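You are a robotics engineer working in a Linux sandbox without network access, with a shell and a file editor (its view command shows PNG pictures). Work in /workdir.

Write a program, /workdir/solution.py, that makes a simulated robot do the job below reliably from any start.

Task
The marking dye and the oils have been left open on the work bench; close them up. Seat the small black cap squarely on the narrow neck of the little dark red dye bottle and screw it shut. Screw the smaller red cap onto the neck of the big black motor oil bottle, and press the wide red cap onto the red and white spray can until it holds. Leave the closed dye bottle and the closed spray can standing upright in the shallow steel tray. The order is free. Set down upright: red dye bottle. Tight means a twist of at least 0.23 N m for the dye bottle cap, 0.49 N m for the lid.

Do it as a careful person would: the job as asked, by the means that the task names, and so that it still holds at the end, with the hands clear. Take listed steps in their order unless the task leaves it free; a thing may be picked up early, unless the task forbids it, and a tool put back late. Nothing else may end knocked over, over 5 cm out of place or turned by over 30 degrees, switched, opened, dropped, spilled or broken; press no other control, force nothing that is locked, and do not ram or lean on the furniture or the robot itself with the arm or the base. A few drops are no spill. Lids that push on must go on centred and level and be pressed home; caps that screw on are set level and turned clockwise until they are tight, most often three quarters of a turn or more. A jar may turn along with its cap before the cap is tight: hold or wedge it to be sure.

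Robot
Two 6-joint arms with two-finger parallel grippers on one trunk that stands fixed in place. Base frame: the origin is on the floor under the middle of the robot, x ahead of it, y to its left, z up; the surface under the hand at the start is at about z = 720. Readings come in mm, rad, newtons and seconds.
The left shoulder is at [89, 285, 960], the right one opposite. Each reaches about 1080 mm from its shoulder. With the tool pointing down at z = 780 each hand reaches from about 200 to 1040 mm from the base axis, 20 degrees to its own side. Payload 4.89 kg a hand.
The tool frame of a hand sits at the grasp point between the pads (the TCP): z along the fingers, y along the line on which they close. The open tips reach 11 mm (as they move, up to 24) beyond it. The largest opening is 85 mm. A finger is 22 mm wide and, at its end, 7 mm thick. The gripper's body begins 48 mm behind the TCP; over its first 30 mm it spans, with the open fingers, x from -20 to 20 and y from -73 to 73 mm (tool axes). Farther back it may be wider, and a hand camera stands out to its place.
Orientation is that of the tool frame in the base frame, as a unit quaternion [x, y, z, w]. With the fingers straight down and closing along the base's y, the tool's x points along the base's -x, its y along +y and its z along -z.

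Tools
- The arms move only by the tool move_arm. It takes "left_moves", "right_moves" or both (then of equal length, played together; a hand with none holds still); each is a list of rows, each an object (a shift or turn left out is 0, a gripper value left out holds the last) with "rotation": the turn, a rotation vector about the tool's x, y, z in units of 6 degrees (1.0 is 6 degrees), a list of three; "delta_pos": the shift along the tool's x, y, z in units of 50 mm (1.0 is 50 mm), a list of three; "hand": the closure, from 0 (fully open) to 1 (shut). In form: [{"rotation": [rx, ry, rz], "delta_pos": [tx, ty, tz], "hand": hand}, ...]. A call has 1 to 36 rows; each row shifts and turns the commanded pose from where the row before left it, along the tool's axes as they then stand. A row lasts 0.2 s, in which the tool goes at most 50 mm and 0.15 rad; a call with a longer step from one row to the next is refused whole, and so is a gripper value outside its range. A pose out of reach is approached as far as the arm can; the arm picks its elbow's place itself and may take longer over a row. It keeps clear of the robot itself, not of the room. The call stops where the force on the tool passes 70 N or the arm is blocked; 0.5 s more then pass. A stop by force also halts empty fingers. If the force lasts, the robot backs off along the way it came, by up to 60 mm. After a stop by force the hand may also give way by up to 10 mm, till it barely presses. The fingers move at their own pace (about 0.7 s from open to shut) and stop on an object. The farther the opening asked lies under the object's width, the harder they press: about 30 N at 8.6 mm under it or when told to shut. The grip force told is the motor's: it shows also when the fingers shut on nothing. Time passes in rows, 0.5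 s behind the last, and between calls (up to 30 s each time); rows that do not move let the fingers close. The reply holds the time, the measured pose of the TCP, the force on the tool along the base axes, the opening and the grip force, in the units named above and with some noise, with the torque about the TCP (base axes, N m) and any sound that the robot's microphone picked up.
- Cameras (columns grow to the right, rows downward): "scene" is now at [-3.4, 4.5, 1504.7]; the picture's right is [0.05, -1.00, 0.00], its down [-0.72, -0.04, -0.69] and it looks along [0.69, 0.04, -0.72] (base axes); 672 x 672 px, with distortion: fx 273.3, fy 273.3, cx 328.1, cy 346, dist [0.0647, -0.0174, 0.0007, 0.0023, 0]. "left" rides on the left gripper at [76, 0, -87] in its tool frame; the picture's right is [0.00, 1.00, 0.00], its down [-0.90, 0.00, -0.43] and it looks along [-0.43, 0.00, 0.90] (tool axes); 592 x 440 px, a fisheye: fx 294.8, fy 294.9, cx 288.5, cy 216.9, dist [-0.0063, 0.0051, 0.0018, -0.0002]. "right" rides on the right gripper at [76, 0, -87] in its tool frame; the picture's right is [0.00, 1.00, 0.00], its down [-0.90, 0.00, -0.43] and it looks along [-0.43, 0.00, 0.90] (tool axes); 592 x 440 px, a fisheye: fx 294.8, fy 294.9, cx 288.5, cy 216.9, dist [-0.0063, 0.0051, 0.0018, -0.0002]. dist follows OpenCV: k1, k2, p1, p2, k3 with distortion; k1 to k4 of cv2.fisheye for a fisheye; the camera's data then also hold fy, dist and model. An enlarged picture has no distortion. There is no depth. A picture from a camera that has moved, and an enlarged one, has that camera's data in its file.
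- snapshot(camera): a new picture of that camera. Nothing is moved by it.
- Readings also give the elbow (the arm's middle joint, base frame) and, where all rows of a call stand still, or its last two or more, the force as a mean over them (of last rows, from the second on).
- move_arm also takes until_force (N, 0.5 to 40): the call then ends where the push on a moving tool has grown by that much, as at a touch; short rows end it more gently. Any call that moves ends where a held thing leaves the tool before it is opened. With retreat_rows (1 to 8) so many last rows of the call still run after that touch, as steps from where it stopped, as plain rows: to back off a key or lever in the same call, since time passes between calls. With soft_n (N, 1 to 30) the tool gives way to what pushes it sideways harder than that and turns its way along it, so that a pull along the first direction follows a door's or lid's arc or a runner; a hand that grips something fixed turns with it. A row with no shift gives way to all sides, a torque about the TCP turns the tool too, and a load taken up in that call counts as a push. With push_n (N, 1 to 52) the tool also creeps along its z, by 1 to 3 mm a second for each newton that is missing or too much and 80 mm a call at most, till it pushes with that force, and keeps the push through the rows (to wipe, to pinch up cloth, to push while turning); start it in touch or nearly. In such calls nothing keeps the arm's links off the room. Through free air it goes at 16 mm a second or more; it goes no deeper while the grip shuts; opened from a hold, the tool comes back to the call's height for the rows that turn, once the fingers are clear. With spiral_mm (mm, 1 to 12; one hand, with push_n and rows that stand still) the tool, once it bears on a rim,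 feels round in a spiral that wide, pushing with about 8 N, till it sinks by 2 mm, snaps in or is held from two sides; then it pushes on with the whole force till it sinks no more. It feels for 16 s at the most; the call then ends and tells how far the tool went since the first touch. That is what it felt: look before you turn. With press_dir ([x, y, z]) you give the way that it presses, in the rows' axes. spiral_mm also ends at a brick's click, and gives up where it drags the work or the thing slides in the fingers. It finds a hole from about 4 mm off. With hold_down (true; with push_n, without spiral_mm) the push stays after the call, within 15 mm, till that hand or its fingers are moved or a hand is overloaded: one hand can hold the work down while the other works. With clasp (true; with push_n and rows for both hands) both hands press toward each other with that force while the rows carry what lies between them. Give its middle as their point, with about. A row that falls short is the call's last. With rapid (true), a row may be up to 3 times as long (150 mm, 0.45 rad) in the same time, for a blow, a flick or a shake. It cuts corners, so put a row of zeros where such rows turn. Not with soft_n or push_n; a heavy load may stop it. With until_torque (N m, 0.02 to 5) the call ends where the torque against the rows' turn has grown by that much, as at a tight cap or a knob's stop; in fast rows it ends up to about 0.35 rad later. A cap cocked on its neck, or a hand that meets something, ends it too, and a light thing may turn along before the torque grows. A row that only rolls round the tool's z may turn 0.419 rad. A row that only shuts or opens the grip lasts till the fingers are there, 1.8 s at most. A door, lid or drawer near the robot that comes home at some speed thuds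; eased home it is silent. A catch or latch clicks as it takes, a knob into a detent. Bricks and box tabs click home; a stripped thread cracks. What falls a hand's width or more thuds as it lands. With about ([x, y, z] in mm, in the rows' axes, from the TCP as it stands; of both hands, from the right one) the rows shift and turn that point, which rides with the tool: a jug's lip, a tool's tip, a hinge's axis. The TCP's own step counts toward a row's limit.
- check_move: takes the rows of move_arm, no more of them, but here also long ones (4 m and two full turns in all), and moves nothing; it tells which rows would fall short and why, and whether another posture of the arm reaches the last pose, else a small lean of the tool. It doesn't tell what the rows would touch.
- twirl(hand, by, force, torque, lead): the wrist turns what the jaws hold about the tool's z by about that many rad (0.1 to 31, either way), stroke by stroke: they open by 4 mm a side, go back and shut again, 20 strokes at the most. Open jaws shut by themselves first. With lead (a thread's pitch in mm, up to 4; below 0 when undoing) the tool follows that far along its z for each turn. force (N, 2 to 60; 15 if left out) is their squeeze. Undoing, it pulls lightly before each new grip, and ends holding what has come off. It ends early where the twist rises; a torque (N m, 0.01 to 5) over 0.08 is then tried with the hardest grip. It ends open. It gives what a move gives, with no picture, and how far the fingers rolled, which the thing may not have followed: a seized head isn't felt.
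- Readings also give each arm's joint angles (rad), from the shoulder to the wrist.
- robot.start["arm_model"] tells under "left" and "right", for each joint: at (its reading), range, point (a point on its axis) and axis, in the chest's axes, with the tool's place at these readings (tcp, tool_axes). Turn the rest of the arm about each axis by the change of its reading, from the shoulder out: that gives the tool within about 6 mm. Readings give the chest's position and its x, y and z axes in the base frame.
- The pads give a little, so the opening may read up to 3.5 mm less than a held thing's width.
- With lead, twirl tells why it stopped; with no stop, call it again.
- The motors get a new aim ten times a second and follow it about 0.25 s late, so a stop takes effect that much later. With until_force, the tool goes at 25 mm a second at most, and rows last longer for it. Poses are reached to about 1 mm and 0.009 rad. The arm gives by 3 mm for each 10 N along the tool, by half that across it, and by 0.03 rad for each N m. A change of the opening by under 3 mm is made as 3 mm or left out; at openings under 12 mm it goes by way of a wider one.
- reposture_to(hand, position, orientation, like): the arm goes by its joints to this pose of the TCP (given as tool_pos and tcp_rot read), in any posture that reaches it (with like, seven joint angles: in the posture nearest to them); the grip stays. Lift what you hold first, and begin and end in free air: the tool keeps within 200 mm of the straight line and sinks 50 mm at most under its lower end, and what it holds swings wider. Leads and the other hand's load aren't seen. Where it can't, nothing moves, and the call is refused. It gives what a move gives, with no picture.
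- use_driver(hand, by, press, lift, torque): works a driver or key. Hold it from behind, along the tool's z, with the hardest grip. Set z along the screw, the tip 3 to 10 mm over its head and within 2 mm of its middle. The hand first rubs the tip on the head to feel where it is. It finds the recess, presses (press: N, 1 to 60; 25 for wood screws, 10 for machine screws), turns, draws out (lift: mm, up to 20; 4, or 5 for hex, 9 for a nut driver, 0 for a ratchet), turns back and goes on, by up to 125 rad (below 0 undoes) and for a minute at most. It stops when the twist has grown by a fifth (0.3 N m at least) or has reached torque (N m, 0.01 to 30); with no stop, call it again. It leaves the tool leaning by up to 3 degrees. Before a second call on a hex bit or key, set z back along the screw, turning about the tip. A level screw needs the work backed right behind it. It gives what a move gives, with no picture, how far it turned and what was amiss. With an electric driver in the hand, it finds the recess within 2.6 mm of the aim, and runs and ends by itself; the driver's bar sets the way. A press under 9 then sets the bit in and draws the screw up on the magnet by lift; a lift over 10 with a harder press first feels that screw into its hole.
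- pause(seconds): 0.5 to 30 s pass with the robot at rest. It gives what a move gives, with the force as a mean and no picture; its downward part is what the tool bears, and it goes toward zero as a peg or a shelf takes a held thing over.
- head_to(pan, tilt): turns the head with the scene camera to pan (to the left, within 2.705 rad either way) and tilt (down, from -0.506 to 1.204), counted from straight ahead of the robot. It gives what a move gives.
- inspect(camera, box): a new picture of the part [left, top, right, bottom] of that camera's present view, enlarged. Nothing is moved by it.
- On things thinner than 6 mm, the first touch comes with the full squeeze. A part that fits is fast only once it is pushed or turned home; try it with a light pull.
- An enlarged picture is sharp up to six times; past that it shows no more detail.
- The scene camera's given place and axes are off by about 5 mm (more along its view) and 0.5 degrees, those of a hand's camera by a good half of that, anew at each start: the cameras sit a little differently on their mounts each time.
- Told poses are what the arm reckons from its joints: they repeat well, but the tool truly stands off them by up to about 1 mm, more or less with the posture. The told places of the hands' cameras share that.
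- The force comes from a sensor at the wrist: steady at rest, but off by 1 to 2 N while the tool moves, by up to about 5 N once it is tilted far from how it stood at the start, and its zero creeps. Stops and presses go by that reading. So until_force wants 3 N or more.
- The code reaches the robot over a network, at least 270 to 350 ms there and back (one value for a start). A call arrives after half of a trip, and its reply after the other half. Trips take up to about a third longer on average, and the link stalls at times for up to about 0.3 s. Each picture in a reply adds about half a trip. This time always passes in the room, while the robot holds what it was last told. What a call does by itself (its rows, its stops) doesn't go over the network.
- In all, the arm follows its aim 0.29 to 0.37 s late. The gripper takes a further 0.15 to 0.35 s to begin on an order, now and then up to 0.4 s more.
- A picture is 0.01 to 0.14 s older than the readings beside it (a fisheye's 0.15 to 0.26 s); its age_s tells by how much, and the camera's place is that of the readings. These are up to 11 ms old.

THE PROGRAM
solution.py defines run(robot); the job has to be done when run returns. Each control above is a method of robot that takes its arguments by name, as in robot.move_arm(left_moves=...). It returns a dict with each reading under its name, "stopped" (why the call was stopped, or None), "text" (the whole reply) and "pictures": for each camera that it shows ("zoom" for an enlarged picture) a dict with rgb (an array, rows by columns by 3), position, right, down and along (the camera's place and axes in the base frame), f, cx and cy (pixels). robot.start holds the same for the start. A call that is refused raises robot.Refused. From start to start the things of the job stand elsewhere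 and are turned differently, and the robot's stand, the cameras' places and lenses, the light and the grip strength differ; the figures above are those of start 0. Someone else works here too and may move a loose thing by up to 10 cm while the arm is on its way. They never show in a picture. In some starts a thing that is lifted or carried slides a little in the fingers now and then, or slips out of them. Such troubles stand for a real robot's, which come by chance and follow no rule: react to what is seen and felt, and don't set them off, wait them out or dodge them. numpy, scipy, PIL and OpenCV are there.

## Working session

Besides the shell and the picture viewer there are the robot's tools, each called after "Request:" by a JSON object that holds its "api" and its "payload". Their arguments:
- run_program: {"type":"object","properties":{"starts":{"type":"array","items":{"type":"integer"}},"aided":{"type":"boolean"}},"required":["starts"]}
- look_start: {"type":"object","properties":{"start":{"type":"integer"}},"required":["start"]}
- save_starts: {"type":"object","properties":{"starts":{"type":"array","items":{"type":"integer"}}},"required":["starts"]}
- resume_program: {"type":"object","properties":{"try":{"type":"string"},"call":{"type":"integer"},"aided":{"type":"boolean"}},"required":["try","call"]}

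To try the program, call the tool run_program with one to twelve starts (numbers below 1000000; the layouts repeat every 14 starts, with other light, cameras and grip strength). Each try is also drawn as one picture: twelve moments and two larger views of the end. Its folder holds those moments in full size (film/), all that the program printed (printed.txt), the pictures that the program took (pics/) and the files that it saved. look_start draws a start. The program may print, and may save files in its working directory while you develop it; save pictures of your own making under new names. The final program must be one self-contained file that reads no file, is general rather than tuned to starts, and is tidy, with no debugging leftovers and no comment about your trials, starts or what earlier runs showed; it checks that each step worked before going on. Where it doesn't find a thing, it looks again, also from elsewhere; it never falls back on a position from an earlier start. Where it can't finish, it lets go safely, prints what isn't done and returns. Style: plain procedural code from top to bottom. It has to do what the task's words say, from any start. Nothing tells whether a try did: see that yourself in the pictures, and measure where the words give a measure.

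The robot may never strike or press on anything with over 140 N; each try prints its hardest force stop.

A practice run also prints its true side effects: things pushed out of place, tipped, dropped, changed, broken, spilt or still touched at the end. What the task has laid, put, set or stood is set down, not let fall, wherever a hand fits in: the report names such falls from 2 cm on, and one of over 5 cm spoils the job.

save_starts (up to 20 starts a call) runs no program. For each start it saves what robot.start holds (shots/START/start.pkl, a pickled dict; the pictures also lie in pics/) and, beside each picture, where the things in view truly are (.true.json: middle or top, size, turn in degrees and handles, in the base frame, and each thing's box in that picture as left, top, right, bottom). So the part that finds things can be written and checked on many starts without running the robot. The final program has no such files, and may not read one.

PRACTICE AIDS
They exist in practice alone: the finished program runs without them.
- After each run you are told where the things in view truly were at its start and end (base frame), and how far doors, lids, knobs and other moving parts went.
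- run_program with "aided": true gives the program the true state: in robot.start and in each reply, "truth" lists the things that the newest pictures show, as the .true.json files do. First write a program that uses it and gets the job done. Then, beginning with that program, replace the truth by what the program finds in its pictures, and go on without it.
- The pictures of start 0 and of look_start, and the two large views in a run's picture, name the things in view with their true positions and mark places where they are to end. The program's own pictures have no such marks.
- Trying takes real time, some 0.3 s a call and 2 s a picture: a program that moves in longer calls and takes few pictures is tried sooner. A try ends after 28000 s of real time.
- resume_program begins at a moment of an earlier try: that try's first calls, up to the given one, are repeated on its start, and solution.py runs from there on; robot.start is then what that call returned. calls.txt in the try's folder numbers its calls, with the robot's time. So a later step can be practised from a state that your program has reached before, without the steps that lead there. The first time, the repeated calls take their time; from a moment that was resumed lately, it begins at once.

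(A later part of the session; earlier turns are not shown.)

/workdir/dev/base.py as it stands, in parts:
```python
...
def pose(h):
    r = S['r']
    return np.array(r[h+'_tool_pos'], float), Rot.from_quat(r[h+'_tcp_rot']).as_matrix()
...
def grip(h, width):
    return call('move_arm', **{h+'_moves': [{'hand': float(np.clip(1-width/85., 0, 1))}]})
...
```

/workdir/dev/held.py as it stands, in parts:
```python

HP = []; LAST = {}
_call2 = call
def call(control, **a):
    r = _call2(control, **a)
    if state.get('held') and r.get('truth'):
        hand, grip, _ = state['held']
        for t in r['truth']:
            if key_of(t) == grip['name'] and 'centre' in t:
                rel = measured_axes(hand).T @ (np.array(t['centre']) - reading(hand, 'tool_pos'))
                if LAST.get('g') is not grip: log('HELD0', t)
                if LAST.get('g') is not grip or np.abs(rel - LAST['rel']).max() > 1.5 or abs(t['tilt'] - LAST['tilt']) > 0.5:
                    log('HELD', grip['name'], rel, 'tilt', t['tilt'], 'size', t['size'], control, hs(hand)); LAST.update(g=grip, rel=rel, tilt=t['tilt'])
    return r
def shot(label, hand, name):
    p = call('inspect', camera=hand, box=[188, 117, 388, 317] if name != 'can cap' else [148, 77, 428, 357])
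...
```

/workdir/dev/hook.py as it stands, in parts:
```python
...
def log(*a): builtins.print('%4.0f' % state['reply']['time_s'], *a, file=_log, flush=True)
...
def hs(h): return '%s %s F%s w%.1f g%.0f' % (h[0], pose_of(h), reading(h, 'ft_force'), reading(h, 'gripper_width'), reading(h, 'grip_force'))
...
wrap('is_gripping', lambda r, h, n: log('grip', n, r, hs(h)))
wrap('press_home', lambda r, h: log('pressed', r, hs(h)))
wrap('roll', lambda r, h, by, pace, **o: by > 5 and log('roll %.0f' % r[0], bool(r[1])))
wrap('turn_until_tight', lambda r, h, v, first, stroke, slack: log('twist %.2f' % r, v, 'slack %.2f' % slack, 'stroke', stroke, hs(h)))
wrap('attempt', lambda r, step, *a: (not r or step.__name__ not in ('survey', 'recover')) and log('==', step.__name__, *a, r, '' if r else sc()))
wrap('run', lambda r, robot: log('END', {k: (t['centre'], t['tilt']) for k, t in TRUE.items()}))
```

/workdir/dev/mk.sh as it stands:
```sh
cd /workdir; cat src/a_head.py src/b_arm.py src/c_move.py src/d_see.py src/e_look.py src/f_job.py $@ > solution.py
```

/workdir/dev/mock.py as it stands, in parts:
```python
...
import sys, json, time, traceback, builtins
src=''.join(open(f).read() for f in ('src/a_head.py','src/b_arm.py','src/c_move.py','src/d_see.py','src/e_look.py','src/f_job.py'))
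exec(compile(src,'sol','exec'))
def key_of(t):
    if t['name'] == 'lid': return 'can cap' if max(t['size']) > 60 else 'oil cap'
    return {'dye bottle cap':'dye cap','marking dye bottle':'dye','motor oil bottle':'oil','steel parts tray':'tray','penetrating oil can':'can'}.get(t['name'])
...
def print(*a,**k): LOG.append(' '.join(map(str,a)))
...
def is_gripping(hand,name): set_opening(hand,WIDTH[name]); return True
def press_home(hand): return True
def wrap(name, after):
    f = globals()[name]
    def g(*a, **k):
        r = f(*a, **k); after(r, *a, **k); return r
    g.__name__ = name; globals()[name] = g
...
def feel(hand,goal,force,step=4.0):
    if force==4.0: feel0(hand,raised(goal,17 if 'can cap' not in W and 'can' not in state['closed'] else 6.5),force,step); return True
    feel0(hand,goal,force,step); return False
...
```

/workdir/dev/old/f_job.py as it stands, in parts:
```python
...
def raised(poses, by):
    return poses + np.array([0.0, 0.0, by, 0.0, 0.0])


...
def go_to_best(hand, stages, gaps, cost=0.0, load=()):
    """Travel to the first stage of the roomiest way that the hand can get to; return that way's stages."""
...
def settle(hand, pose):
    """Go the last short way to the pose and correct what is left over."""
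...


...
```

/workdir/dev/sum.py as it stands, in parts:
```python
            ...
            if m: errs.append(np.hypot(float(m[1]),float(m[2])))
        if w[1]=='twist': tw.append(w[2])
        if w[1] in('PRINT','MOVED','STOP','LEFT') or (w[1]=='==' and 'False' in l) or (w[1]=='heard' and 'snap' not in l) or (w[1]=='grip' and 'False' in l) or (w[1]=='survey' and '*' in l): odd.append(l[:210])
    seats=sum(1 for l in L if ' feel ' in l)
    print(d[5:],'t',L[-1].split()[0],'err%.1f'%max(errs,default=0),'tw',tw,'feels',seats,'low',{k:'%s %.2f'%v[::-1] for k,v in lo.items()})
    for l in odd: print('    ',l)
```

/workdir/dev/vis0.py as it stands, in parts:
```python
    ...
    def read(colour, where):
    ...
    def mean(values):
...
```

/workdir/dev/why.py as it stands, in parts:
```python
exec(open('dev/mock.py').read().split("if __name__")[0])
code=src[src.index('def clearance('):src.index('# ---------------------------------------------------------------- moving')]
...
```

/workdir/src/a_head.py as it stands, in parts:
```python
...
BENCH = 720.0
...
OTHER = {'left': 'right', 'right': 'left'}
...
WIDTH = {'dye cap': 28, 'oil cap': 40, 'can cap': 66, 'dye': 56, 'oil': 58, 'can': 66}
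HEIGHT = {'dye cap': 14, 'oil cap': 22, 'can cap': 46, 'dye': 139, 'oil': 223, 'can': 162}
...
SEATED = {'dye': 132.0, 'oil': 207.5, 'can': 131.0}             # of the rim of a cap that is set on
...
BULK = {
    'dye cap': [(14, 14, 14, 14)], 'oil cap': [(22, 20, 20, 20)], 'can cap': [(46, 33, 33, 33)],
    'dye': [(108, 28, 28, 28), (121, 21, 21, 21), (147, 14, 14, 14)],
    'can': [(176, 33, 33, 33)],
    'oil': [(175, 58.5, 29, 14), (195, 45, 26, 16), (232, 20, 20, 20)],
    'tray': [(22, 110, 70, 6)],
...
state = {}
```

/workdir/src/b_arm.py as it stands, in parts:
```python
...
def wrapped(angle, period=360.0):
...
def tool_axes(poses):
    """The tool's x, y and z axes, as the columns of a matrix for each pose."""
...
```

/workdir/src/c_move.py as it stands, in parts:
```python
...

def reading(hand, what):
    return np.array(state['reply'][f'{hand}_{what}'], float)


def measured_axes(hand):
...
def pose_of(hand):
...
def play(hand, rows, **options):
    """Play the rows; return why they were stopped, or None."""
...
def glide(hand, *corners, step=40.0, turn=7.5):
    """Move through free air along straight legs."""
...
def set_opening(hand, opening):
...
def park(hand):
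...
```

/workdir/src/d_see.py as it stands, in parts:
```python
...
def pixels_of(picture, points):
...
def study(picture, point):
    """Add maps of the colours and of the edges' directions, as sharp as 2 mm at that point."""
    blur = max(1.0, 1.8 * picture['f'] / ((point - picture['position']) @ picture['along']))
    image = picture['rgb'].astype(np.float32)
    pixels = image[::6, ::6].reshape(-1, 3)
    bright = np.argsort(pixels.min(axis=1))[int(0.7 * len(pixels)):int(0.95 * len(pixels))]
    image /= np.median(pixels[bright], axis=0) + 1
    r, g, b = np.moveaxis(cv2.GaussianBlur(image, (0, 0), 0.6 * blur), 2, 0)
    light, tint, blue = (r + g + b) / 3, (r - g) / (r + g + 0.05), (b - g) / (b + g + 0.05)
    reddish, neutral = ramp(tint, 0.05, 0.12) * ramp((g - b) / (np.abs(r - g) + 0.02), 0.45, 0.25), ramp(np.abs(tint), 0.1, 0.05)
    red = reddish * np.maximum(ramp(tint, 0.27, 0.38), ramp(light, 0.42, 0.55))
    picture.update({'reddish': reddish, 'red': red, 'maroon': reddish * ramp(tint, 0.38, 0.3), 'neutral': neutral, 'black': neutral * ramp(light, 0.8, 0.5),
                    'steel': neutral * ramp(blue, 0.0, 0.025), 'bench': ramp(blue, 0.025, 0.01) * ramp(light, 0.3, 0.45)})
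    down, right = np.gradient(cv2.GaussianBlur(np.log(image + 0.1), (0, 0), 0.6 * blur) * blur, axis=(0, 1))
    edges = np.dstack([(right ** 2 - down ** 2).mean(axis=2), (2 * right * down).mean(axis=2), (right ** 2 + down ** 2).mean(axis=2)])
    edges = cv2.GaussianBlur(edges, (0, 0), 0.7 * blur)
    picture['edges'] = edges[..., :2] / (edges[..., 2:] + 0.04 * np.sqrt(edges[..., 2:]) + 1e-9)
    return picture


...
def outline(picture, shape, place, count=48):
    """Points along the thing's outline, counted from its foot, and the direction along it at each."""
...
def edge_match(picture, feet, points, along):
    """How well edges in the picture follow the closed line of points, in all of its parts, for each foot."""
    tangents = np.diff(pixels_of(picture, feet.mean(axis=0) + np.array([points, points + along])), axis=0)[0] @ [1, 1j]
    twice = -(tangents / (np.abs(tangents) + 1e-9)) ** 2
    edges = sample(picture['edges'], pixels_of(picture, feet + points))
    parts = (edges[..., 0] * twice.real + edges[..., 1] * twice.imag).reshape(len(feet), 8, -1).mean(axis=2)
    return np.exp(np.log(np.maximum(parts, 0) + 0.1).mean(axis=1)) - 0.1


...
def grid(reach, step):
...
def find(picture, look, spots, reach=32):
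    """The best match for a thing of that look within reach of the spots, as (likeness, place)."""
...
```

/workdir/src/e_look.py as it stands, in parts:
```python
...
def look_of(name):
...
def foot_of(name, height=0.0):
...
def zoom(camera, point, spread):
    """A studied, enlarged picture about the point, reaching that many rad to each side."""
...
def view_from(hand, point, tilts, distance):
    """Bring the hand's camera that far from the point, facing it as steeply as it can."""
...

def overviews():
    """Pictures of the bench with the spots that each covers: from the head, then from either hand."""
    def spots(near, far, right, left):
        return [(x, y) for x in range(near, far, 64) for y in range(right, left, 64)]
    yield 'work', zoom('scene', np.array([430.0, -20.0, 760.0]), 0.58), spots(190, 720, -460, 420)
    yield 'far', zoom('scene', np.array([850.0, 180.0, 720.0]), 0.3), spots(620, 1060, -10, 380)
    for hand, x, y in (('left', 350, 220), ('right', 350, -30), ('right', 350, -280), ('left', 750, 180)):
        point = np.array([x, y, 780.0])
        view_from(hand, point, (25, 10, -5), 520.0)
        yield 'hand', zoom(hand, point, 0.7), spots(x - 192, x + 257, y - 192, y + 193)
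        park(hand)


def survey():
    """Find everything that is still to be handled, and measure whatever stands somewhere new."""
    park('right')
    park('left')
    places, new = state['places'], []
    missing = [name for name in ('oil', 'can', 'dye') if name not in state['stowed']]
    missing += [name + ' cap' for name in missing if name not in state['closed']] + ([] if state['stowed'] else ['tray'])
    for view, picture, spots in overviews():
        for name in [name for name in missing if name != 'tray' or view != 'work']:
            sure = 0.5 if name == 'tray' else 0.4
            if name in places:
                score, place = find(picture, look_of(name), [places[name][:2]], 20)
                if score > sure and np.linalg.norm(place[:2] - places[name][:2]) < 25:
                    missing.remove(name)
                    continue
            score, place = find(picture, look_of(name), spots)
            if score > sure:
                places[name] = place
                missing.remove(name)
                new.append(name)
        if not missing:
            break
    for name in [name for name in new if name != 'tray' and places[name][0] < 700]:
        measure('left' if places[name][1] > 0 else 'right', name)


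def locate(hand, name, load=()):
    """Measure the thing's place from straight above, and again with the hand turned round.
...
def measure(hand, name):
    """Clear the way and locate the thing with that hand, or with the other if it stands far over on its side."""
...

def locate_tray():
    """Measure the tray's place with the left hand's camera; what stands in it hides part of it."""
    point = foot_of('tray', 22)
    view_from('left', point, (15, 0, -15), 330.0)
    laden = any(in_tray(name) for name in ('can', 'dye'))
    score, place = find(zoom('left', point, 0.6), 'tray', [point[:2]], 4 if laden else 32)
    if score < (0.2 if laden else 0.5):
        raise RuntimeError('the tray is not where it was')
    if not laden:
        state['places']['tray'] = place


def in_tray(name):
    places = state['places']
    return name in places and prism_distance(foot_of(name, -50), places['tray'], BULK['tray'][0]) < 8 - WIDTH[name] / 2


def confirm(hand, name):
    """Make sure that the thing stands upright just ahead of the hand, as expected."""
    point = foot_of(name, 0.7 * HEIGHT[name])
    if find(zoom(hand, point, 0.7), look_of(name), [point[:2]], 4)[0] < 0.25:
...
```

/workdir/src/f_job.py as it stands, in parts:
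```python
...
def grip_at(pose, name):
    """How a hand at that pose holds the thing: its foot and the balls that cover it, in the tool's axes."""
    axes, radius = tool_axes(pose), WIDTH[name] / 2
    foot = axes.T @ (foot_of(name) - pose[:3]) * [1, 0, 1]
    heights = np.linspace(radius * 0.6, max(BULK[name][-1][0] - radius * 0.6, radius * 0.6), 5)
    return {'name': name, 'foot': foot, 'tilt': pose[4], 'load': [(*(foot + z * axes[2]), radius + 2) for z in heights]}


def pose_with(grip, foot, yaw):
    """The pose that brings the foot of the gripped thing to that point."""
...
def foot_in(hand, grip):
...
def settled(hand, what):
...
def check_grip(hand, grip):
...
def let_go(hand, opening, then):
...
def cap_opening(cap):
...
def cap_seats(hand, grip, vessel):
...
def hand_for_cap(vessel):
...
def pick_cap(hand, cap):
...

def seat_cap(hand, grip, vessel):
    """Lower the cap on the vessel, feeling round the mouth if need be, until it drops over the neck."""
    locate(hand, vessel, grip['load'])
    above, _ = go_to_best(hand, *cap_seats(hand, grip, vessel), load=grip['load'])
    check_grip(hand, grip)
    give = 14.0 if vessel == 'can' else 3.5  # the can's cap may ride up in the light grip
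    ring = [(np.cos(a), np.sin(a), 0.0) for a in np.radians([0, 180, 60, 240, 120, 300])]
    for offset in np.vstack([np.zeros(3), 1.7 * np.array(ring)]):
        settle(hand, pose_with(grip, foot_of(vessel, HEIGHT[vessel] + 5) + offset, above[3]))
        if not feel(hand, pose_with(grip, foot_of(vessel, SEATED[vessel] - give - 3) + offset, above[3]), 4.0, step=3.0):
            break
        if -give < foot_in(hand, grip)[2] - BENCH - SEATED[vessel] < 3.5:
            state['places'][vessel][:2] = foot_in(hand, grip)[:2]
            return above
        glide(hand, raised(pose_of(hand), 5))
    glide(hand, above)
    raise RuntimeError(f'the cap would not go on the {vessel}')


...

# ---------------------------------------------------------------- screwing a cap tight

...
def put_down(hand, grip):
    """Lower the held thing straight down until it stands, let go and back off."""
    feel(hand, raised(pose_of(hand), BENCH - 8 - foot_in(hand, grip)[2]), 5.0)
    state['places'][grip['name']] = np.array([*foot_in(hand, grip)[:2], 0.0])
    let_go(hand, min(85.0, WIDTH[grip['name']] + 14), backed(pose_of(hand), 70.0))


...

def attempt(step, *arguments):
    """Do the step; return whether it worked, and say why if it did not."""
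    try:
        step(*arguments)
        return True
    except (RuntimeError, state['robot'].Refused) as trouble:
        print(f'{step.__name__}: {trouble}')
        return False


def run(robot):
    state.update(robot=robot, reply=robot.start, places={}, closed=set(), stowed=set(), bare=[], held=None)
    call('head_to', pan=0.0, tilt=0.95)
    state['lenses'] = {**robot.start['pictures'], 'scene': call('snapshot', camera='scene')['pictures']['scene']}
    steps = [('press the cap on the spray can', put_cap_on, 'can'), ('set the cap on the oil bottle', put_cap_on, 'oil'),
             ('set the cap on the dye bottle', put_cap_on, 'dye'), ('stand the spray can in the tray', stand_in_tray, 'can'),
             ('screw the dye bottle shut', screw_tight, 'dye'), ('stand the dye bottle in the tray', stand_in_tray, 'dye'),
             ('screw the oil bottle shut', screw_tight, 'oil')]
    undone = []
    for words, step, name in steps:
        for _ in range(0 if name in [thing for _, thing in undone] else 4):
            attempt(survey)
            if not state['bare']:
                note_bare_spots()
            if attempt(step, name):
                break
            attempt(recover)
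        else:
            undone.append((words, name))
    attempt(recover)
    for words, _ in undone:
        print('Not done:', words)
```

View /workdir/dev/a.png

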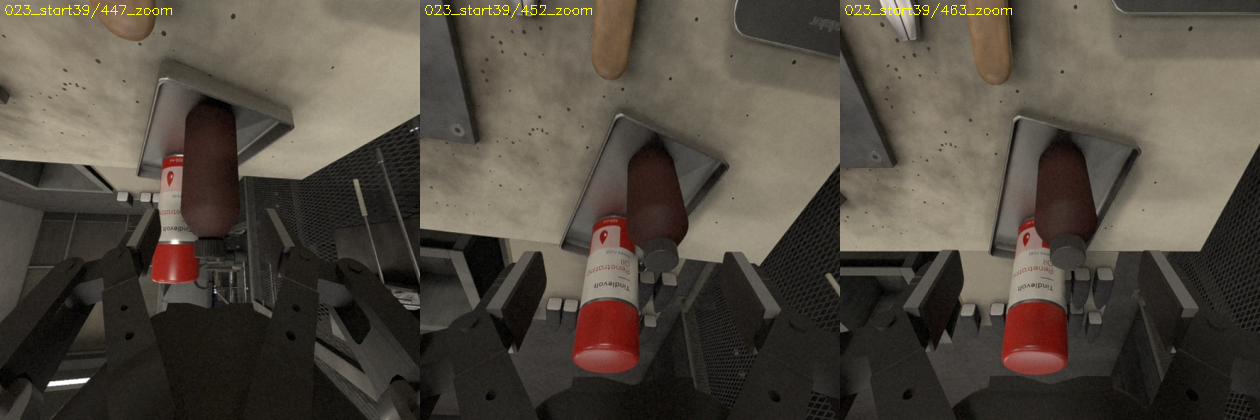

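```bash
cd /workdir; for s in 30 31 32 33; do echo $s; cat runs/020_start$s/log.txt 2>/dev/null| grep -B1 "held err" | grep -v "^--" | paste - - | awk '{$1=$1};1' | sed 's/ [lr] \[.*held err/ err/' | cut -c1-90 | awk '{n=split($0,a,/[][]/); split(a[n-1],b," "); if (b[1]^2+b[2]^2+b[3]^2>9) print}'; done; grep -h "feel True" runs/023_start3[12]/log.txt | grep -e "-45\.\| -44\.\|-59\.\|-60\.\| 45\.\| 44\." | cut -c1-120
```

```text
30
31
32
33
 554 feel True l [818.7 149.  835.6 -40.2 -59.8] F[ 0.5 -1.2 -1.5] w65.5 g34 short 12.5
 789 feel True r [270.4 -63.7 832.6 -90.2 -59.2] F[-1.6  0.8 -4.8] w65.3 g30 short 9.0
 855 feel True l [917.1 234.1 835.3  30.1 -60.4] F[ 0.5  1.9 -2.2] w65.3 g29 short 12.6
1050 feel True l [800.9 232.4 803.5  30.  -45.3] F[ 0.5  1.9 -1.7] w54.4 g28 short 12.5
```

```bash
cd /workdir; ls runs/020_start30; for s in 30 31 32 33; do echo $s; grep -h -B1 "held err" runs/020_start$s/*.txt | grep -v "^--" | paste - - | awk '{$1=$1};1' | cut -c1-190 | awk '{print $1,$2,$3,$4, substr($0,index($0,"held err"))}'; done | head -80
```

```text
calls.txt
film
film.png
log.txt
p.pkl
pics
printed.txt
solution.py
30
picked t 127.5 [246. held err [ 0.44 0.09 -0.1 ] tilt 0
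above t 137.3 [ held err [1. 0.1 0. ] tilt 0
picked t 182.9 [236.8 held err [-0.53 0.93 -0.2 ] tilt 0
above t 192.9 [ held err [0.45 1.04 0.4 ] tilt 0
picked t 254.6 [267.1 held err [-0.2 -0.2 -0.21] tilt 1
above t 264.3 [333.7 held err [ 0.4 -0.4 0.6] tilt 0
lifted t 307.1 [ held err [ -0.21 0.17 -18.99] tilt 1
over tray t 314.5 held err [ 0.09 -0.42 -18.87] tilt 0
down t 319.2 [800.2 held err [ -1.37 0.24 
lifted t 461.6 [331.4 held err [ 0.14 -0.33 -0.6 ] tilt 0
over tray t 467.3 held err [ 0.02 -0.05 -0.52] tilt 0
down t 473.0 [790.1 held err [-0.43 -0.09 
31
picked t 125.6 [ held err [ 0.41 0.36 -0.8 ] tilt 0
above t 135.9 [ held err [ 0.05 -0.19 -0. ] tilt 0
picked t 181.1 [198.7 held err [ 0.33 -0.05 -0.03] tilt 0
above t 190.6 [ held err [ 0.16 -0.34 -0.01] tilt 0
picked t 226.6 [ held err [-0.25 0.2 -0.3 ] tilt 0
above t 233.7 [ held err [0.05 0. 1.6 ] tilt 0
lifted t 281.5 [ held err [ 2.11 -0.13 -1.9 ] tilt 0
over tray t 293.7 held err [-2.29 1.51 -5.49] tilt 1
down t 299.1 [814.6 held err [-2.95 1.
lifted t 443.2 [290.2 held err [-13.24 11.93 -86.48] tilt 7
over tray t 449.2 held err [-39.71 7.33 -76.23] tilt 37
MOVED can [818. 149. held err [-67.63 -2.88 9.43] tilt 86
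32
picked t 131.2 [ held err [-0.04 -0.42 -0.6 ] tilt 0
above t 143.8 [ held err [ 0.79 -0.32 0.1 ] tilt 0
picked t 270.1 [ held err [-0.04 0.8 0.1 ] tilt 0
above t 281.6 [ held err [ 0.02 -0.03 0.5 ] tilt 0
picked t 331.0 [264.1 held err [-0.42 -0.21 -0.4 ] tilt 0
above t 342.4 [ held err [-0.51 -0.01 0.4 ] tilt 0
picked t 373.8 [294.4 held err [-0.19 0.18 -0. ] tilt 0
above t 384.5 [379.6 held err [ 0.64 0.33 -0. ] tilt 0
lifted t 434.9 [ held err [ 0.19 5.48 -37.4 ] tilt 0
over tray t 449.7 held err [ -0.82 -4.29 -37.39] tilt 0
down t 453.7 [268.7 held err [ -0.07
lifted t 489.6 [270.5 held err [ 0.13 -0.22 0.81] tilt 0
over tray t 502.4 held err [ -1.16 -0.72 -15.33] tilt 3
down t 507.5 [916.6 held err [ -0.59 -0.
lifted t 648.5 [374.4 held err [ -0.66 0.16 -30. ] tilt 0
over tray t 654.2 held err [ -0.99 -0.45 -30.3 ] tilt 0
down t 658.6 [801. held err [ -1.45 -0.0
33
picked t 121.3 [308. held err [-0.46 -0.05 -0.6 ] tilt 0
above t 133.1 [ held err [-0.34 -0.06 -0.2 ] tilt 0
picked t 181.4 [297.7 held err [ 0.39 0.08 -0.5 ] tilt 0
above t 192.1 [ held err [-0.58 0.66 -0. ] tilt 0
picked t 230.0 [327.4 held err [-0.3 -0.28 0.1 ] tilt 0
above t 237.2 [351.8 held err [ 0.2 -0.44 0.5 ] tilt 0
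lifted t 285.0 [ held err [ 0.16 -0.42 -0.11] tilt 0
over tray t 296.1 held err [ 0.82 0.25 -8.2 ] tilt 0
down t 301.3 [833.2 held err [ 1.98 1.08
lifted t 436.9 [347.8 held err [-0.11 -0.44 -0.69] tilt 0
over tray t 445.2 held err [ 0.26 0.2 -0.79] tilt 0
down t 451.0 [851.9 held err [ 0.25 -0.1
```

```bash
cd /workdir; python - <<'EOF'
p='src/f_job.py'; s=open(p).read()
a=s.index('def seat_cap('); b=s.index('# ---------------------------------------------------------------- screwing')
s=s[:a]+'''def holds_in_pull(hand, free):
    """Draw the cap up a little; if it takes up the vessel's weight, set it back and return True."""
    rise = 0.3 * (settled(hand, 'ft_force')[2] - free) + 4.5
    play(hand, [{'delta_pos': (measured_axes(hand)[2] * rise / 4 / 50).tolist()}] * 4)
    pull = free - settled(hand, 'ft_force')[2]
    if pull > 1.5:
        feel(hand, raised(pose_of(hand), -10), pull + 3, step=2.0)
    return pull > 1.5


def press_home(hand, free):
    """Press the cap on the can, harder if need be; return whether it holds."""
    set_opening(hand, 0)
    for force in (24.0, 34.0):
        play(hand, [{}] * 10, push_n=force, press_dir=(-measured_axes(hand)[2]).tolist())
        if holds_in_pull(hand, free):
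            return True
    return False


def seat_cap(hand, grip, vessel):
    """Lower the cap on the vessel, feeling round the mouth if need be, until it holds there.

    The cap may have slid along the fingers, so the height at which it touches tells nothing for sure.
    """
    locate(hand, vessel, grip['load'])
    stages, gaps = cap_seats(hand, grip, vessel)
    above, _ = go_to_best(hand, stages, gaps, 0.06 * np.abs(wrapped(stages[0][:, 3] - grip['yaw'])), grip['load'])
    offsets = [(0.0, 0.0, 0.0)]
    if vessel != 'can':
        rings = [(1.7, angle) for angle in (0, 180, 60, 240, 120, 300)] + [(3.1, angle) for angle in range(0, 360, 30)]
        offsets += [(r * np.cos(np.radians(angle)), r * np.sin(np.radians(angle)), 0.0) for r, angle in rings]
    for offset in offsets:
        settle(hand, pose_with(grip, foot_of(vessel, HEIGHT[vessel] + 14) + offset, above[3]))
        check_grip(hand, grip)
        free = reading(hand, 'ft_force')[2]
        if not feel(hand, pose_with(grip, foot_of(vessel, SEATED[vessel] - 18) + offset, above[3]), 4.0, step=3.0):
            break
        if press_home(hand, free) if vessel == 'can' else holds_in_pull(hand, free):
            state['places'][vessel][:2] = foot_in(hand, grip)[:2]
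            return above
        glide(hand, np.r_[pose_of(hand)[:2], pose_with(grip, foot_of(vessel, HEIGHT[vessel] + 14), above[3])[2:]], step=15.0)
    glide(hand, above, step=15.0)
    raise RuntimeError(f'the cap would not go on the {vessel}')


def put_cap_on(vessel):
    hand, cap = hand_for_cap(vessel), vessel + ' cap'
    park(OTHER[hand])
    above = seat_cap(hand, pick_cap(hand, cap), vessel)
    state['closed'].add(vessel)
    let_go(hand, cap_opening(cap), above)


'''+s[b:]
s=s.replace("""    return {'name': name, 'foot': foot, 'tilt': pose[4], 'load': [(*(foot + z * axes[2]), radius + 2) for z in heights]}""",
"""    load = [(*(foot + z * axes[2]), radius + 2) for z in heights]
    return {'name': name, 'foot': foot, 'yaw': pose[3], 'tilt': pose[4], 'load': load}""")
s=s.replace("""    feel(hand, raised(pose_of(hand), BENCH - 8 - foot_in(hand, grip)[2]), 5.0)
""","""    feel(hand, raised(pose_of(hand), BENCH - 25 - foot_in(hand, grip)[2]), 5.0)
""")
s=s.replace("closed=set(), stowed=set(), bare=[]","closed=set(), stowed=set(), doubted=set(), bare=[]")
open(p,'w').write(s)

p='src/d_see.py'; s=open(p).read()
s=s.replace("""    picture['edges'] = edges[..., :2] / (edges[..., 2:] + 0.04 * np.sqrt(edges[..., 2:]) + 1e-9)
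    return picture
""","""    picture['edges'] = edges / (edges[..., 2:] + 0.04 * np.sqrt(edges[..., 2:]) + 1e-9)
    picture['edges'][..., 2] = 0.0  # the credit for an edge of any direction, given only where the view is blocked
    return picture
""")
s=s.replace("""    parts = (edges[..., 0] * twice.real + edges[..., 1] * twice.imag).reshape(len(feet), 8, -1).mean(axis=2)
""","""    parts = (edges[..., 0] * twice.real + edges[..., 1] * twice.imag + edges[..., 2]).reshape(len(feet), 8, -1).mean(axis=2)
""")
open(p,'w').write(s)

p='src/e_look.py'; s=open(p).read()
a=s.index('def locate_tray('); b=s.index('def in_tray(')
s=s[:a]+'''def locate_tray():
    """Measure the tray's place with the left hand's camera, allowing for what stands in it."""
    places, point = state['places'], foot_of('tray', 22)
    view_from('left', point, (15, 0, -15), 330.0)
    picture = zoom('left', point, 0.6)
    for name in filter(in_tray, ('can', 'dye')):
        height, radius = BULK[name][-1][0], WIDTH[name] / 2 + 3
        hidden = pixels_of(picture, outline(picture, [(0, radius), (height, radius)], places[name])[0] + foot_of(name, -BENCH))
        cv2.fillConvexPoly(picture['edges'], hidden.astype(np.int32), (0.0, 0.0, 0.4))
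        cv2.fillConvexPoly(picture['steel'], hidden.astype(np.int32), 0.8)
    score, place = find(picture, 'tray', point[:2] + grid(64, 64), 40)
    if score < 0.4:
        raise RuntimeError('the tray is not where it was')
    shift = place[:2] - places['tray'][:2]
    places['tray'] = place
    for name in state['stowed'] if np.linalg.norm(shift) > 15 else ():
        places[name][:2] += shift


'''+s[b:]
s=s.replace("""        for name in [name for name in missing if name != 'tray' or view != 'work']:
            sure""","""        for name in [name for name in missing if view == 'hand' or name not in state['doubted']]:
            if name == 'tray' and view == 'work':
                continue
            sure""")
s=s.replace("""        measure('left' if places[name][1] > 0 else 'right', name)
""","""        state['doubted'].add(name)
        measure('left' if places[name][1] > 0 else 'right', name)
        state['doubted'].remove(name)
""")
open(p,'w').write(s)
EOF
sed -n '/^def survey/,/^def locate(/p' src/e_look.py
```

```text
def survey():
    """Find everything that is still to be handled, and measure whatever stands somewhere new."""
    park('right')
    park('left')
    places, new = state['places'], []
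    missing = [name for name in ('oil', 'can', 'dye') if name not in state['stowed']]
    missing += [name + ' cap' for name in missing if name not in state['closed']] + ([] if state['stowed'] else ['tray'])
    for view, picture, spots in overviews():
        for name in [name for name in missing if view == 'hand' or name not in state['doubted']]:
            if name == 'tray' and view == 'work':
                continue
            sure = 0.5 if name == 'tray' else 0.4
            if name in places:
                score, place = find(picture, look_of(name), [places[name][:2]], 20)
                if score > sure and np.linalg.norm(place[:2] - places[name][:2]) < 25:
                    missing.remove(name)
                    continue
            score, place = find(picture, look_of(name), spots)
            if score > sure:
                places[name] = place
                missing.remove(name)
                new.append(name)
        if not missing:
            break
    for name in [name for name in new if name != 'tray' and places[name][0] < 700]:
        state['doubted'].add(name)
        measure('left' if places[name][1] > 0 else 'right', name)
        state['doubted'].remove(name)


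def locate(hand, name, load=()):
```

```bash
cd /workdir; python - <<'EOF'
p='src/e_look.py'; s=open(p).read()
a=s.index('def overviews('); b=s.index('def locate(')
s=s[:a]+'''def views(with_head):
    """Pictures of the bench, each with the spots that it covers: from the head, then from either hand."""
    def spots(near, far, right, left):
        return [(x, y) for x in range(near, far, 64) for y in range(right, left, 64)]
    park('right')
    park('left')
    if with_head:
        yield zoom('scene', np.array([430.0, -20.0, 760.0]), 0.58), spots(190, 720, -460, 420)
        yield zoom('scene', np.array([850.0, 180.0, 720.0]), 0.3), spots(620, 1060, -10, 380)
    for hand, x, y in (('left', 350, 220), ('right', 350, -30), ('right', 350, -280), ('left', 810, 180)):
        point = np.array([x, y, 780.0])
        view_from(hand, point, (25, 10, -5), 520.0)
        yield zoom(hand, point, 0.7), spots(x - 192, x + 257, y - 192, y + 193)
        park(hand)


def search(names, with_head):
    """Look for the things in one view after another; return those that turn up somewhere new."""
    places, missing, new = state['places'], list(names), []
    for picture, spots in views(with_head) if missing else ():
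        for name in [name for name in missing if name != 'tray' or spots[0][0] > 600]:
            sure = 0.5 if name == 'tray' else 0.4
            if name in places:
                score, place = find(picture, look_of(name), [places[name][:2]], 20)
                if score > sure and np.linalg.norm(place[:2] - places[name][:2]) < 25:
                    missing.remove(name)
                    continue
            score, place = find(picture, look_of(name), spots)
            if score > sure:
                places[name] = place
                missing.remove(name)
                new.append(name)
        if not missing:
            break
    return new


def survey():
    """Find all that is still to be handled and measure what is new; search again for what was mistaken."""
    places = state['places']
    names = [name for name in ('oil', 'can', 'dye') if name not in state['stowed']]
    names += [name + ' cap' for name in names if name not in state['closed']] + ([] if state['stowed'] else ['tray'])
    for with_head in (True, False):
        near = [name for name in search(names, with_head) if name != 'tray' and places[name][0] < 700]
        names = [name for name in near if not attempt(measure, 'left' if places[name][1] > 0 else 'right', name)]


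'''+s[b:]
open(p,'w').write(s)
p='src/f_job.py'; s=open(p).read()
s=s.replace("stowed=set(), doubted=set(), bare","stowed=set(), bare")
a=s.index('def attempt('); b=s.index('def run(')
att=s[a:b]; s=s[:a]+s[b:]
open(p,'w').write(s)
p='src/c_move.py'; s=open(p).read()
s=s.replace("def reading(hand, what):",att+"def reading(hand, what):")
open(p,'w').write(s)
p='dev/hook.py'; s=open(p).read()
s=s.replace("wrap('press_home', lambda r, h: log('pressed', r, hs(h)))","""_settled = settled
def settled(h, w):
    r = _settled(h, w); state['last'] = r; return r
wrap('holds_in_pull', lambda r, h, free: log('pull', r, '%.1f' % (free - state['last'][2]), hs(h)))""")
s=s.replace("step.__name__ not in ('survey', 'recover')","step.__name__ not in ('survey', 'recover', 'measure')")
s+='''LAST = {}
_call2 = call
def call(control, **a):
    r = _call2(control, **a)
    if state.get('held') and r.get('truth'):
        hand, grip, _ = state['held']
        for t in r['truth']:
            if key_of(t) == grip['name'] and 'centre' in t:
                rel = measured_axes(hand).T @ (np.array(t['centre']) - reading(hand, 'tool_pos'))
                if LAST.get('g') is not grip: LAST.update(g=grip, rel=grip['foot'] + t['size'][2] / 2 * tool_axes(np.array([0, 0, 0, 0, grip['tilt']]))[2])
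                if np.abs(rel - LAST['rel']).max() > 2.5:
                    log('SLID', grip['name'], rel - LAST['rel'], 'tilt', t['tilt'], hs(hand)); LAST.update(rel=rel)
    return r
'''
open(p,'w').write(s)
p='dev/sum.py'; s=open(p).read()
s=s.replace("'STOP','LEFT')","'STOP','LEFT','SLID')").replace("        if w[1]=='twist'","        if w[1]=='pull': pulls.append(w[3] if w[2]=='True' or float(w[3])>0.6 else '.')\n        if w[1]=='twist'").replace("tw=[];","tw=[]; pulls=[];").replace("'feels',seats,","'pulls',' '.join(pulls),").replace("'tw',tw","'tw',*tw").replace("{k:'%s %.2f'%v[::-1] for k,v in lo.items()}","'; '.join(k+':%s %.2f'%v[::-1] for k,v in lo.items())").replace("l[:210]","l[:150]")
open(p,'w').write(s)
p='dev/mock.py'; s=open(p).read()
s=s.replace("def press_home(hand): return True","def press_home(hand,free): return True\ndef holds_in_pull(hand,free): return True\ndef locate_tray(): view_from('left', foot_of('tray', 22), (15, 0, -15), 330.0)").replace("raised(goal,17 if 'can cap' not in W and 'can' not in state['closed'] else 6.5)","raised(goal,18)")
open(p,'w').write(s)
EOF
sh dev/mk.sh dev/hook.py; python dev/mock.py 0 5; cat > /tmp/t.py <<'EOF'
import json,sys
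exec(''.join(open('/workdir/src/'+f).read() for f in ('a_head.py','b_arm.py','c_move.py','d_see.py','e_look.py')))
def load(f):
    j=json.load(open(f+'.json')); p={k:(np.array(v) if isinstance(v,list) else v) for k,v in j.items()}; p['rgb']=cv2.imread(f+'.png')[...,::-1]; return p
def view_from(*a): pass
f0=find
def find(*a):
    r=f0(*a); print(r); return r
for n in ('419','447','452','463'):
    p=load('/workdir/runs/023_start39/pics/%s_zoom'%n)
    def zoom(h,point,s): return study(dict(p),point)
    state.update(places={'tray':np.array([968+30,115-50,165.]),'can':np.array([1023,97,0.]),**({'dye':np.array([909,126,0.])} if n!='419' else {})},stowed=set())
    in_tray=lambda n: n in state['places']
    locate_tray()
EOF
python /tmp/t.py
```

```text
0  ok ['r0', 'r0', 'l0', 'l-60', 'r-45', 'aside', 'dye r/100', 'l-45', 'oil l/280'] sim 674 calls 212 cpu 15
5  ok ['r0', 'l0', 'l0', 'l-60', 'dye l/100', 'l-45', 'oil l/280'] sim 628 calls 197 cpu 8
(np.float64(0.6109812402981336), array([968., 115., 164.]))
(np.float64(0.4668456090121542), array([969., 115., 165.]))
(np.float64(0.4918080167881886), array([968., 115., 164.]))
(np.float64(0.527217292671915), array([969., 116., 165.]))
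```

```bash
cd /workdir; sed -i 's/    if score < 0.4:\n        raise RuntimeError(.the tray/XX/' src/e_look.py; python - <<'EOF'
p='/workdir/src/e_look.py'; s=open(p).read()
s=s.replace("    if score < 0.4:\n        raise RuntimeError('the tray","    if score < 0.33:\n        raise RuntimeError('the tray"); open(p,'w').write(s)
EOF
sh dev/mk.sh dev/hook.py
```

```text
(no output)
```

Request:
{"api": "run_program", "payload": {"starts": [31,32,37,40,41,42], "aided": true}}

```text
start 31: the program ran to its end; ended at 2297 s after 1408 calls; force stops 0; side effects: none; picture: runs/025_start31/film.png
truly, at the start (base frame, mm): marking dye bottle middle [293.0, 103.0, 789.0], turned 18.0 degrees; steel parts tray middle [797.0, 202.0, 731.0], turned 112.0 degrees; motor oil bottle middle [362.0, -115.0, 831.0], turned -65.0 degrees; penetrating oil can middle [259.0, -250.0, 801.0], turned -62.0 degrees; steel tee bracket middle [565.0, -330.0, 757.0], turned -86.0 degrees; bench scale middle [505.0, 190.0, 729.0], turned -90.0 degrees; bench scale tare button middle [419.0, 135.0, 739.0], slid to -0.0 (shut 0.0, open 2.0); wire brush middle [530.0, 15.0, 740.0], turned 0.0 degrees
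truly, at the end (base frame, mm): marking dye bottle middle [778.0, 254.0, 793.0], turned -35.0 degrees; steel parts tray middle [797.0, 202.0, 731.0], turned 112.0 degrees; motor oil bottle middle [371.0, -121.0, 831.0], turned -64.0 degrees; penetrating oil can middle [815.0, 152.0, 805.0], turned 90.0 degrees; steel tee bracket middle [565.0, -330.0, 757.0], turned -86.0 degrees; worn dressing stone middle [815.0, 525.0, 1059.0], turned -65.0 degrees
truly, parts that move: bench scale tare button slides from 0 (shut) to 2 (open) mm: -0 at the start, -0 to -0 on the way, -0 at the end
put_cap_on: the cap would not go on the oil
put_cap_on: the cap would not go on the oil
put_cap_on: the cap would not go on the oil
put_cap_on: the cap would not go on the oil
put_cap_on: the cap would not go on the dye
stand_in_tray: the can is not standing where it should
Not done: set the cap on the oil bottle
Not done: screw the oil bottle shut

start 32: the program ran to its end; ended at 1951 s after 1146 calls; force stops 0; side effects: none; picture: runs/025_start32/film.png
truly, at the start (base frame, mm): marking dye bottle middle [380.0, 252.0, 789.0], turned 131.0 degrees; steel parts tray middle [863.0, 234.0, 731.0], turned 1.0 degrees; motor oil bottle middle [377.0, -145.0, 831.0], turned 96.0 degrees; penetrating oil can middle [410.0, -267.0, 801.0], turned 86.0 degrees; worn dressing stone middle [865.0, 525.0, 1059.0], turned -65.0 degrees; bench scale middle [574.0, 190.0, 729.0], turned -90.0 degrees; long tee wrench middle [853.0, 454.0, 790.0], turned -104.0 degrees; worn dressing stone middle [880.0, 600.0, 1055.0], turned -100.0 degrees; bench scale tare button middle [488.0, 135.0, 739.0], slid to -0.0 (shut 0.0, open 2.0); middle tee wrench middle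 [930.0, 444.0, 805.0], turned -52.0 degrees; worn dressing stone middle [965.0, 555.0, 1057.0], turned -55.0 degrees; wire brush middle [599.0, 15.0, 740.0], turned 0.0 degrees; grease tin lid middle [865.0, 612.0, 926.0], turned -90.0 degrees; steel tee bracket middle [615.0, -330.0, 757.0], turned -86.0 degrees
truly, at the end (base frame, mm): marking dye bottle middle [809.0, 237.0, 793.0], turned 135.0 degrees; steel parts tray middle [863.0, 234.0, 731.0], turned 1.0 degrees; motor oil bottle middle [367.0, -143.0, 831.0], turned 95.0 degrees; penetrating oil can middle [923.0, 235.0, 805.0], turned -88.0 degrees; steel tee bracket middle [615.0, -330.0, 757.0], turned -86.0 degrees
truly, parts that move: bench scale tare button slides from 0 (shut) to 2 (open) mm: -0 at the start, -0 to -0 on the way, -0 at the end
put_cap_on: the cap would not go on the oil
put_cap_on: the cap would not go on the oil
put_cap_on: the cap would not go on the oil
put_cap_on: the cap would not go on the oil
Not done: set the cap on the oil bottle
Not done: screw the oil bottle shut

start 37: the program ran to its end; ended at 1924 s after 1186 calls; force stops 0; side effects: none; picture: runs/025_start37/film.png
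truly, at the start (base frame, mm): marking dye bottle middle [388.0, 215.0, 789.0], turned -12.0 degrees; steel parts tray middle [844.0, 160.0, 731.0], turned -94.0 degrees; motor oil bottle middle [412.0, -117.0, 831.0], turned 82.0 degrees; penetrating oil can middle [228.0, -239.0, 801.0], turned -36.0 degrees; worn dressing stone middle [815.0, 525.0, 1059.0], turned -65.0 degrees; bench scale middle [589.0, 190.0, 729.0], turned -90.0 degrees; steel tee bracket middle [565.0, -330.0, 757.0], turned -86.0 degrees; steel pipe foot middle [690.0, -200.0, 759.0], turned -90.0 degrees; bench scale tare button middle [503.0, 135.0, 739.0], slid to -0.0 (shut 0.0, open 2.0); long tee wrench middle [803.0, 454.0, 790.0], turned -104.0 degrees; worn dressing stone middle [830.0, 600.0, 1055.0], turned -100.0 degrees; steel base plate middle [695.0, -335.0, 736.0], turned -93.0 degrees; middle tee wrench middle [880.0, 444.0, 805.0], turned -52.0 degrees; wire brush middle [614.0, 15.0, 740.0], turned 0.0 degrees; worn dressing stone middle [915.0, 555.0, 1057.0], turned -55.0 degrees; pliers middle [631.0, -73.0, 728.0], turned 5.0 degrees
truly, at the end (base frame, mm): marking dye bottle middle [853.0, 234.0, 793.0], turned -33.0 degrees; steel parts tray middle [844.0, 160.0, 731.0], turned -94.0 degrees; motor oil bottle middle [410.0, -116.0, 831.0], turned 82.0 degrees; penetrating oil can middle [844.0, 94.0, 805.0], turned 14.0 degrees; steel tee bracket middle [565.0, -330.0, 757.0], turned -86.0 degrees; worn dressing stone middle [815.0, 525.0, 1059.0], turned -65.0 degrees
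truly, parts that move: bench scale tare button slides from 0 (shut) to 2 (open) mm: -0 at the start, -0 to -0 on the way, -0 at the end
put_cap_on: the cap would not go on the oil
put_cap_on: the cap would not go on the oil
put_cap_on: the cap would not go on the oil
put_cap_on: the cap would not go on the oil
Not done: set the cap on the oil bottle
Not done: screw the oil bottle shut

start 40: the program ran to its end; ended at 1969 s after 1159 calls; force stops 0; side effects: none; picture: runs/025_start40/film.png
truly, at the start (base frame, mm): marking dye bottle middle [318.0, 268.0, 789.0], turned 28.0 degrees; steel parts tray middle [898.0, 152.0, 731.0], turned 101.0 degrees; motor oil bottle middle [424.0, 53.0, 831.0], turned 144.0 degrees; penetrating oil can middle [413.0, -102.0, 801.0], turned -155.0 degrees; bench scale tare button middle [524.0, 231.0, 739.0], slid to -0.0 (shut 0.0, open 2.0); bench scale middle [610.0, 286.0, 729.0], turned -90.0 degrees; dye bottle cap middle [330.0, 196.0, 727.0], turned -90.0 degrees; pliers middle [652.0, 23.0, 728.0], turned 5.0 degrees; wire brush middle [635.0, 111.0, 740.0], turned 0.0 degrees; steel pipe foot middle [740.0, -150.0, 759.0], turned -90.0 degrees; steel tee bracket middle [615.0, -280.0, 757.0], turned -86.0 degrees; lid middle [300.0, 96.0, 731.0], turned -90.0 degrees
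truly, at the end (base frame, mm): marking dye bottle middle [884.0, 208.0, 793.0], turned -30.0 degrees; steel parts tray middle [898.0, 152.0, 731.0], turned 101.0 degrees; motor oil bottle middle [422.0, 55.0, 831.0], turned 146.0 degrees; penetrating oil can middle [908.0, 95.0, 805.0], turned 176.0 degrees; steel tee bracket middle [615.0, -280.0, 757.0], turned -86.0 degrees
truly, parts that move: bench scale tare button slides from 0 (shut) to 2 (open) mm: -0 at the start, -0 to -0 on the way, -0 at the end
put_cap_on: the cap would not go on the oil
put_cap_on: the cap would not go on the oil
put_cap_on: the cap would not go on the oil
put_cap_on: the cap would not go on the oil
Not done: set the cap on the oil bottle
Not done: screw the oil bottle shut

start 41: the program ran to its end; ended at 1834 s after 1118 calls; force stops 0; side effects: none; picture: runs/025_start41/film.png
truly, at the start (base frame, mm): marking dye bottle middle [263.0, 187.0, 789.0], turned -9.0 degrees; steel parts tray middle [900.0, 184.0, 731.0], turned -86.0 degrees; motor oil bottle middle [409.0, 84.0, 831.0], turned 102.0 degrees; penetrating oil can middle [466.0, -104.0, 801.0], turned -46.0 degrees; worn dressing stone middle [865.0, 525.0, 1059.0], turned -65.0 degrees; bench scale middle [610.0, 238.0, 729.0], turned -90.0 degrees; bench scale tare button middle [524.0, 183.0, 739.0], slid to -0.0 (shut 0.0, open 2.0); wire brush middle [635.0, 63.0, 740.0], turned 0.0 degrees; worn dressing stone middle [880.0, 600.0, 1055.0], turned -100.0 degrees; long tee wrench middle [853.0, 454.0, 790.0], turned -104.0 degrees
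truly, at the end (base frame, mm): marking dye bottle middle [263.0, 187.0, 789.0], turned -9.0 degrees; steel parts tray middle [900.0, 184.0, 731.0], turned -86.0 degrees; motor oil bottle middle [389.0, 92.0, 831.0], turned 103.0 degrees; penetrating oil can middle [904.0, 128.0, 805.0], turned -74.0 degrees; steel tee bracket middle [615.0, -330.0, 757.0], turned -86.0 degrees
truly, parts that move: bench scale tare button slides from 0 (shut) to 2 (open) mm: -0 at the start, -0 to -0 on the way, -0 at the end
put_cap_on: the cap would not go on the oil
put_cap_on: the cap would not go on the oil
put_cap_on: the cap would not go on the oil
put_cap_on: the cap would not go on the oil
put_cap_on: the left hand has no room
put_cap_on: the left hand has no room
put_cap_on: the left hand has no room
put_cap_on: the left hand has no room
Not done: set the cap on the oil bottle
Not done: set the cap on the dye bottle
Not done: screw the dye bottle shut
Not done: stand the dye bottle in the tray
Not done: screw the oil bottle shut

start 42: the program ran to its end; ended at 1965 s after 1226 calls; force stops 0; side effects: none; picture: runs/025_start42/film.png
truly, at the start (base frame, mm): marking dye bottle middle [514.0, 305.0, 789.0], turned 32.0 degrees; steel parts tray middle [956.0, 210.0, 731.0], turned -88.0 degrees; motor oil bottle middle [594.0, -20.0, 831.0], turned -174.0 degrees; penetrating oil can middle [402.0, -253.0, 801.0], turned 98.0 degrees; bench scale tare button middle [665.0, 185.0, 739.0], slid to -0.0 (shut 0.0, open 2.0); bench scale middle [751.0, 240.0, 729.0], turned -90.0 degrees; dye bottle cap middle [471.0, 150.0, 727.0], turned -90.0 degrees; steel tee bracket middle [715.0, -280.0, 757.0], turned -86.0 degrees
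truly, at the end (base frame, mm): marking dye bottle middle [957.0, 162.0, 793.0], turned 35.0 degrees; steel parts tray middle [956.0, 210.0, 731.0], turned -88.0 degrees; motor oil bottle middle [594.0, -23.0, 831.0], turned -173.0 degrees; penetrating oil can middle [954.0, 273.0, 805.0], turned -168.0 degrees
truly, parts that move: bench scale tare button slides from 0 (shut) to 2 (open) mm: -0 at the start, -0 to -0 on the way, -0 at the end
put_cap_on: the cap would not go on the oil
put_cap_on: the cap would not go on the oil
put_cap_on: the cap would not go on the oil
put_cap_on: the cap would not go on the oil
Not done: set the cap on the oil bottle
Not done: screw the oil bottle shut
```

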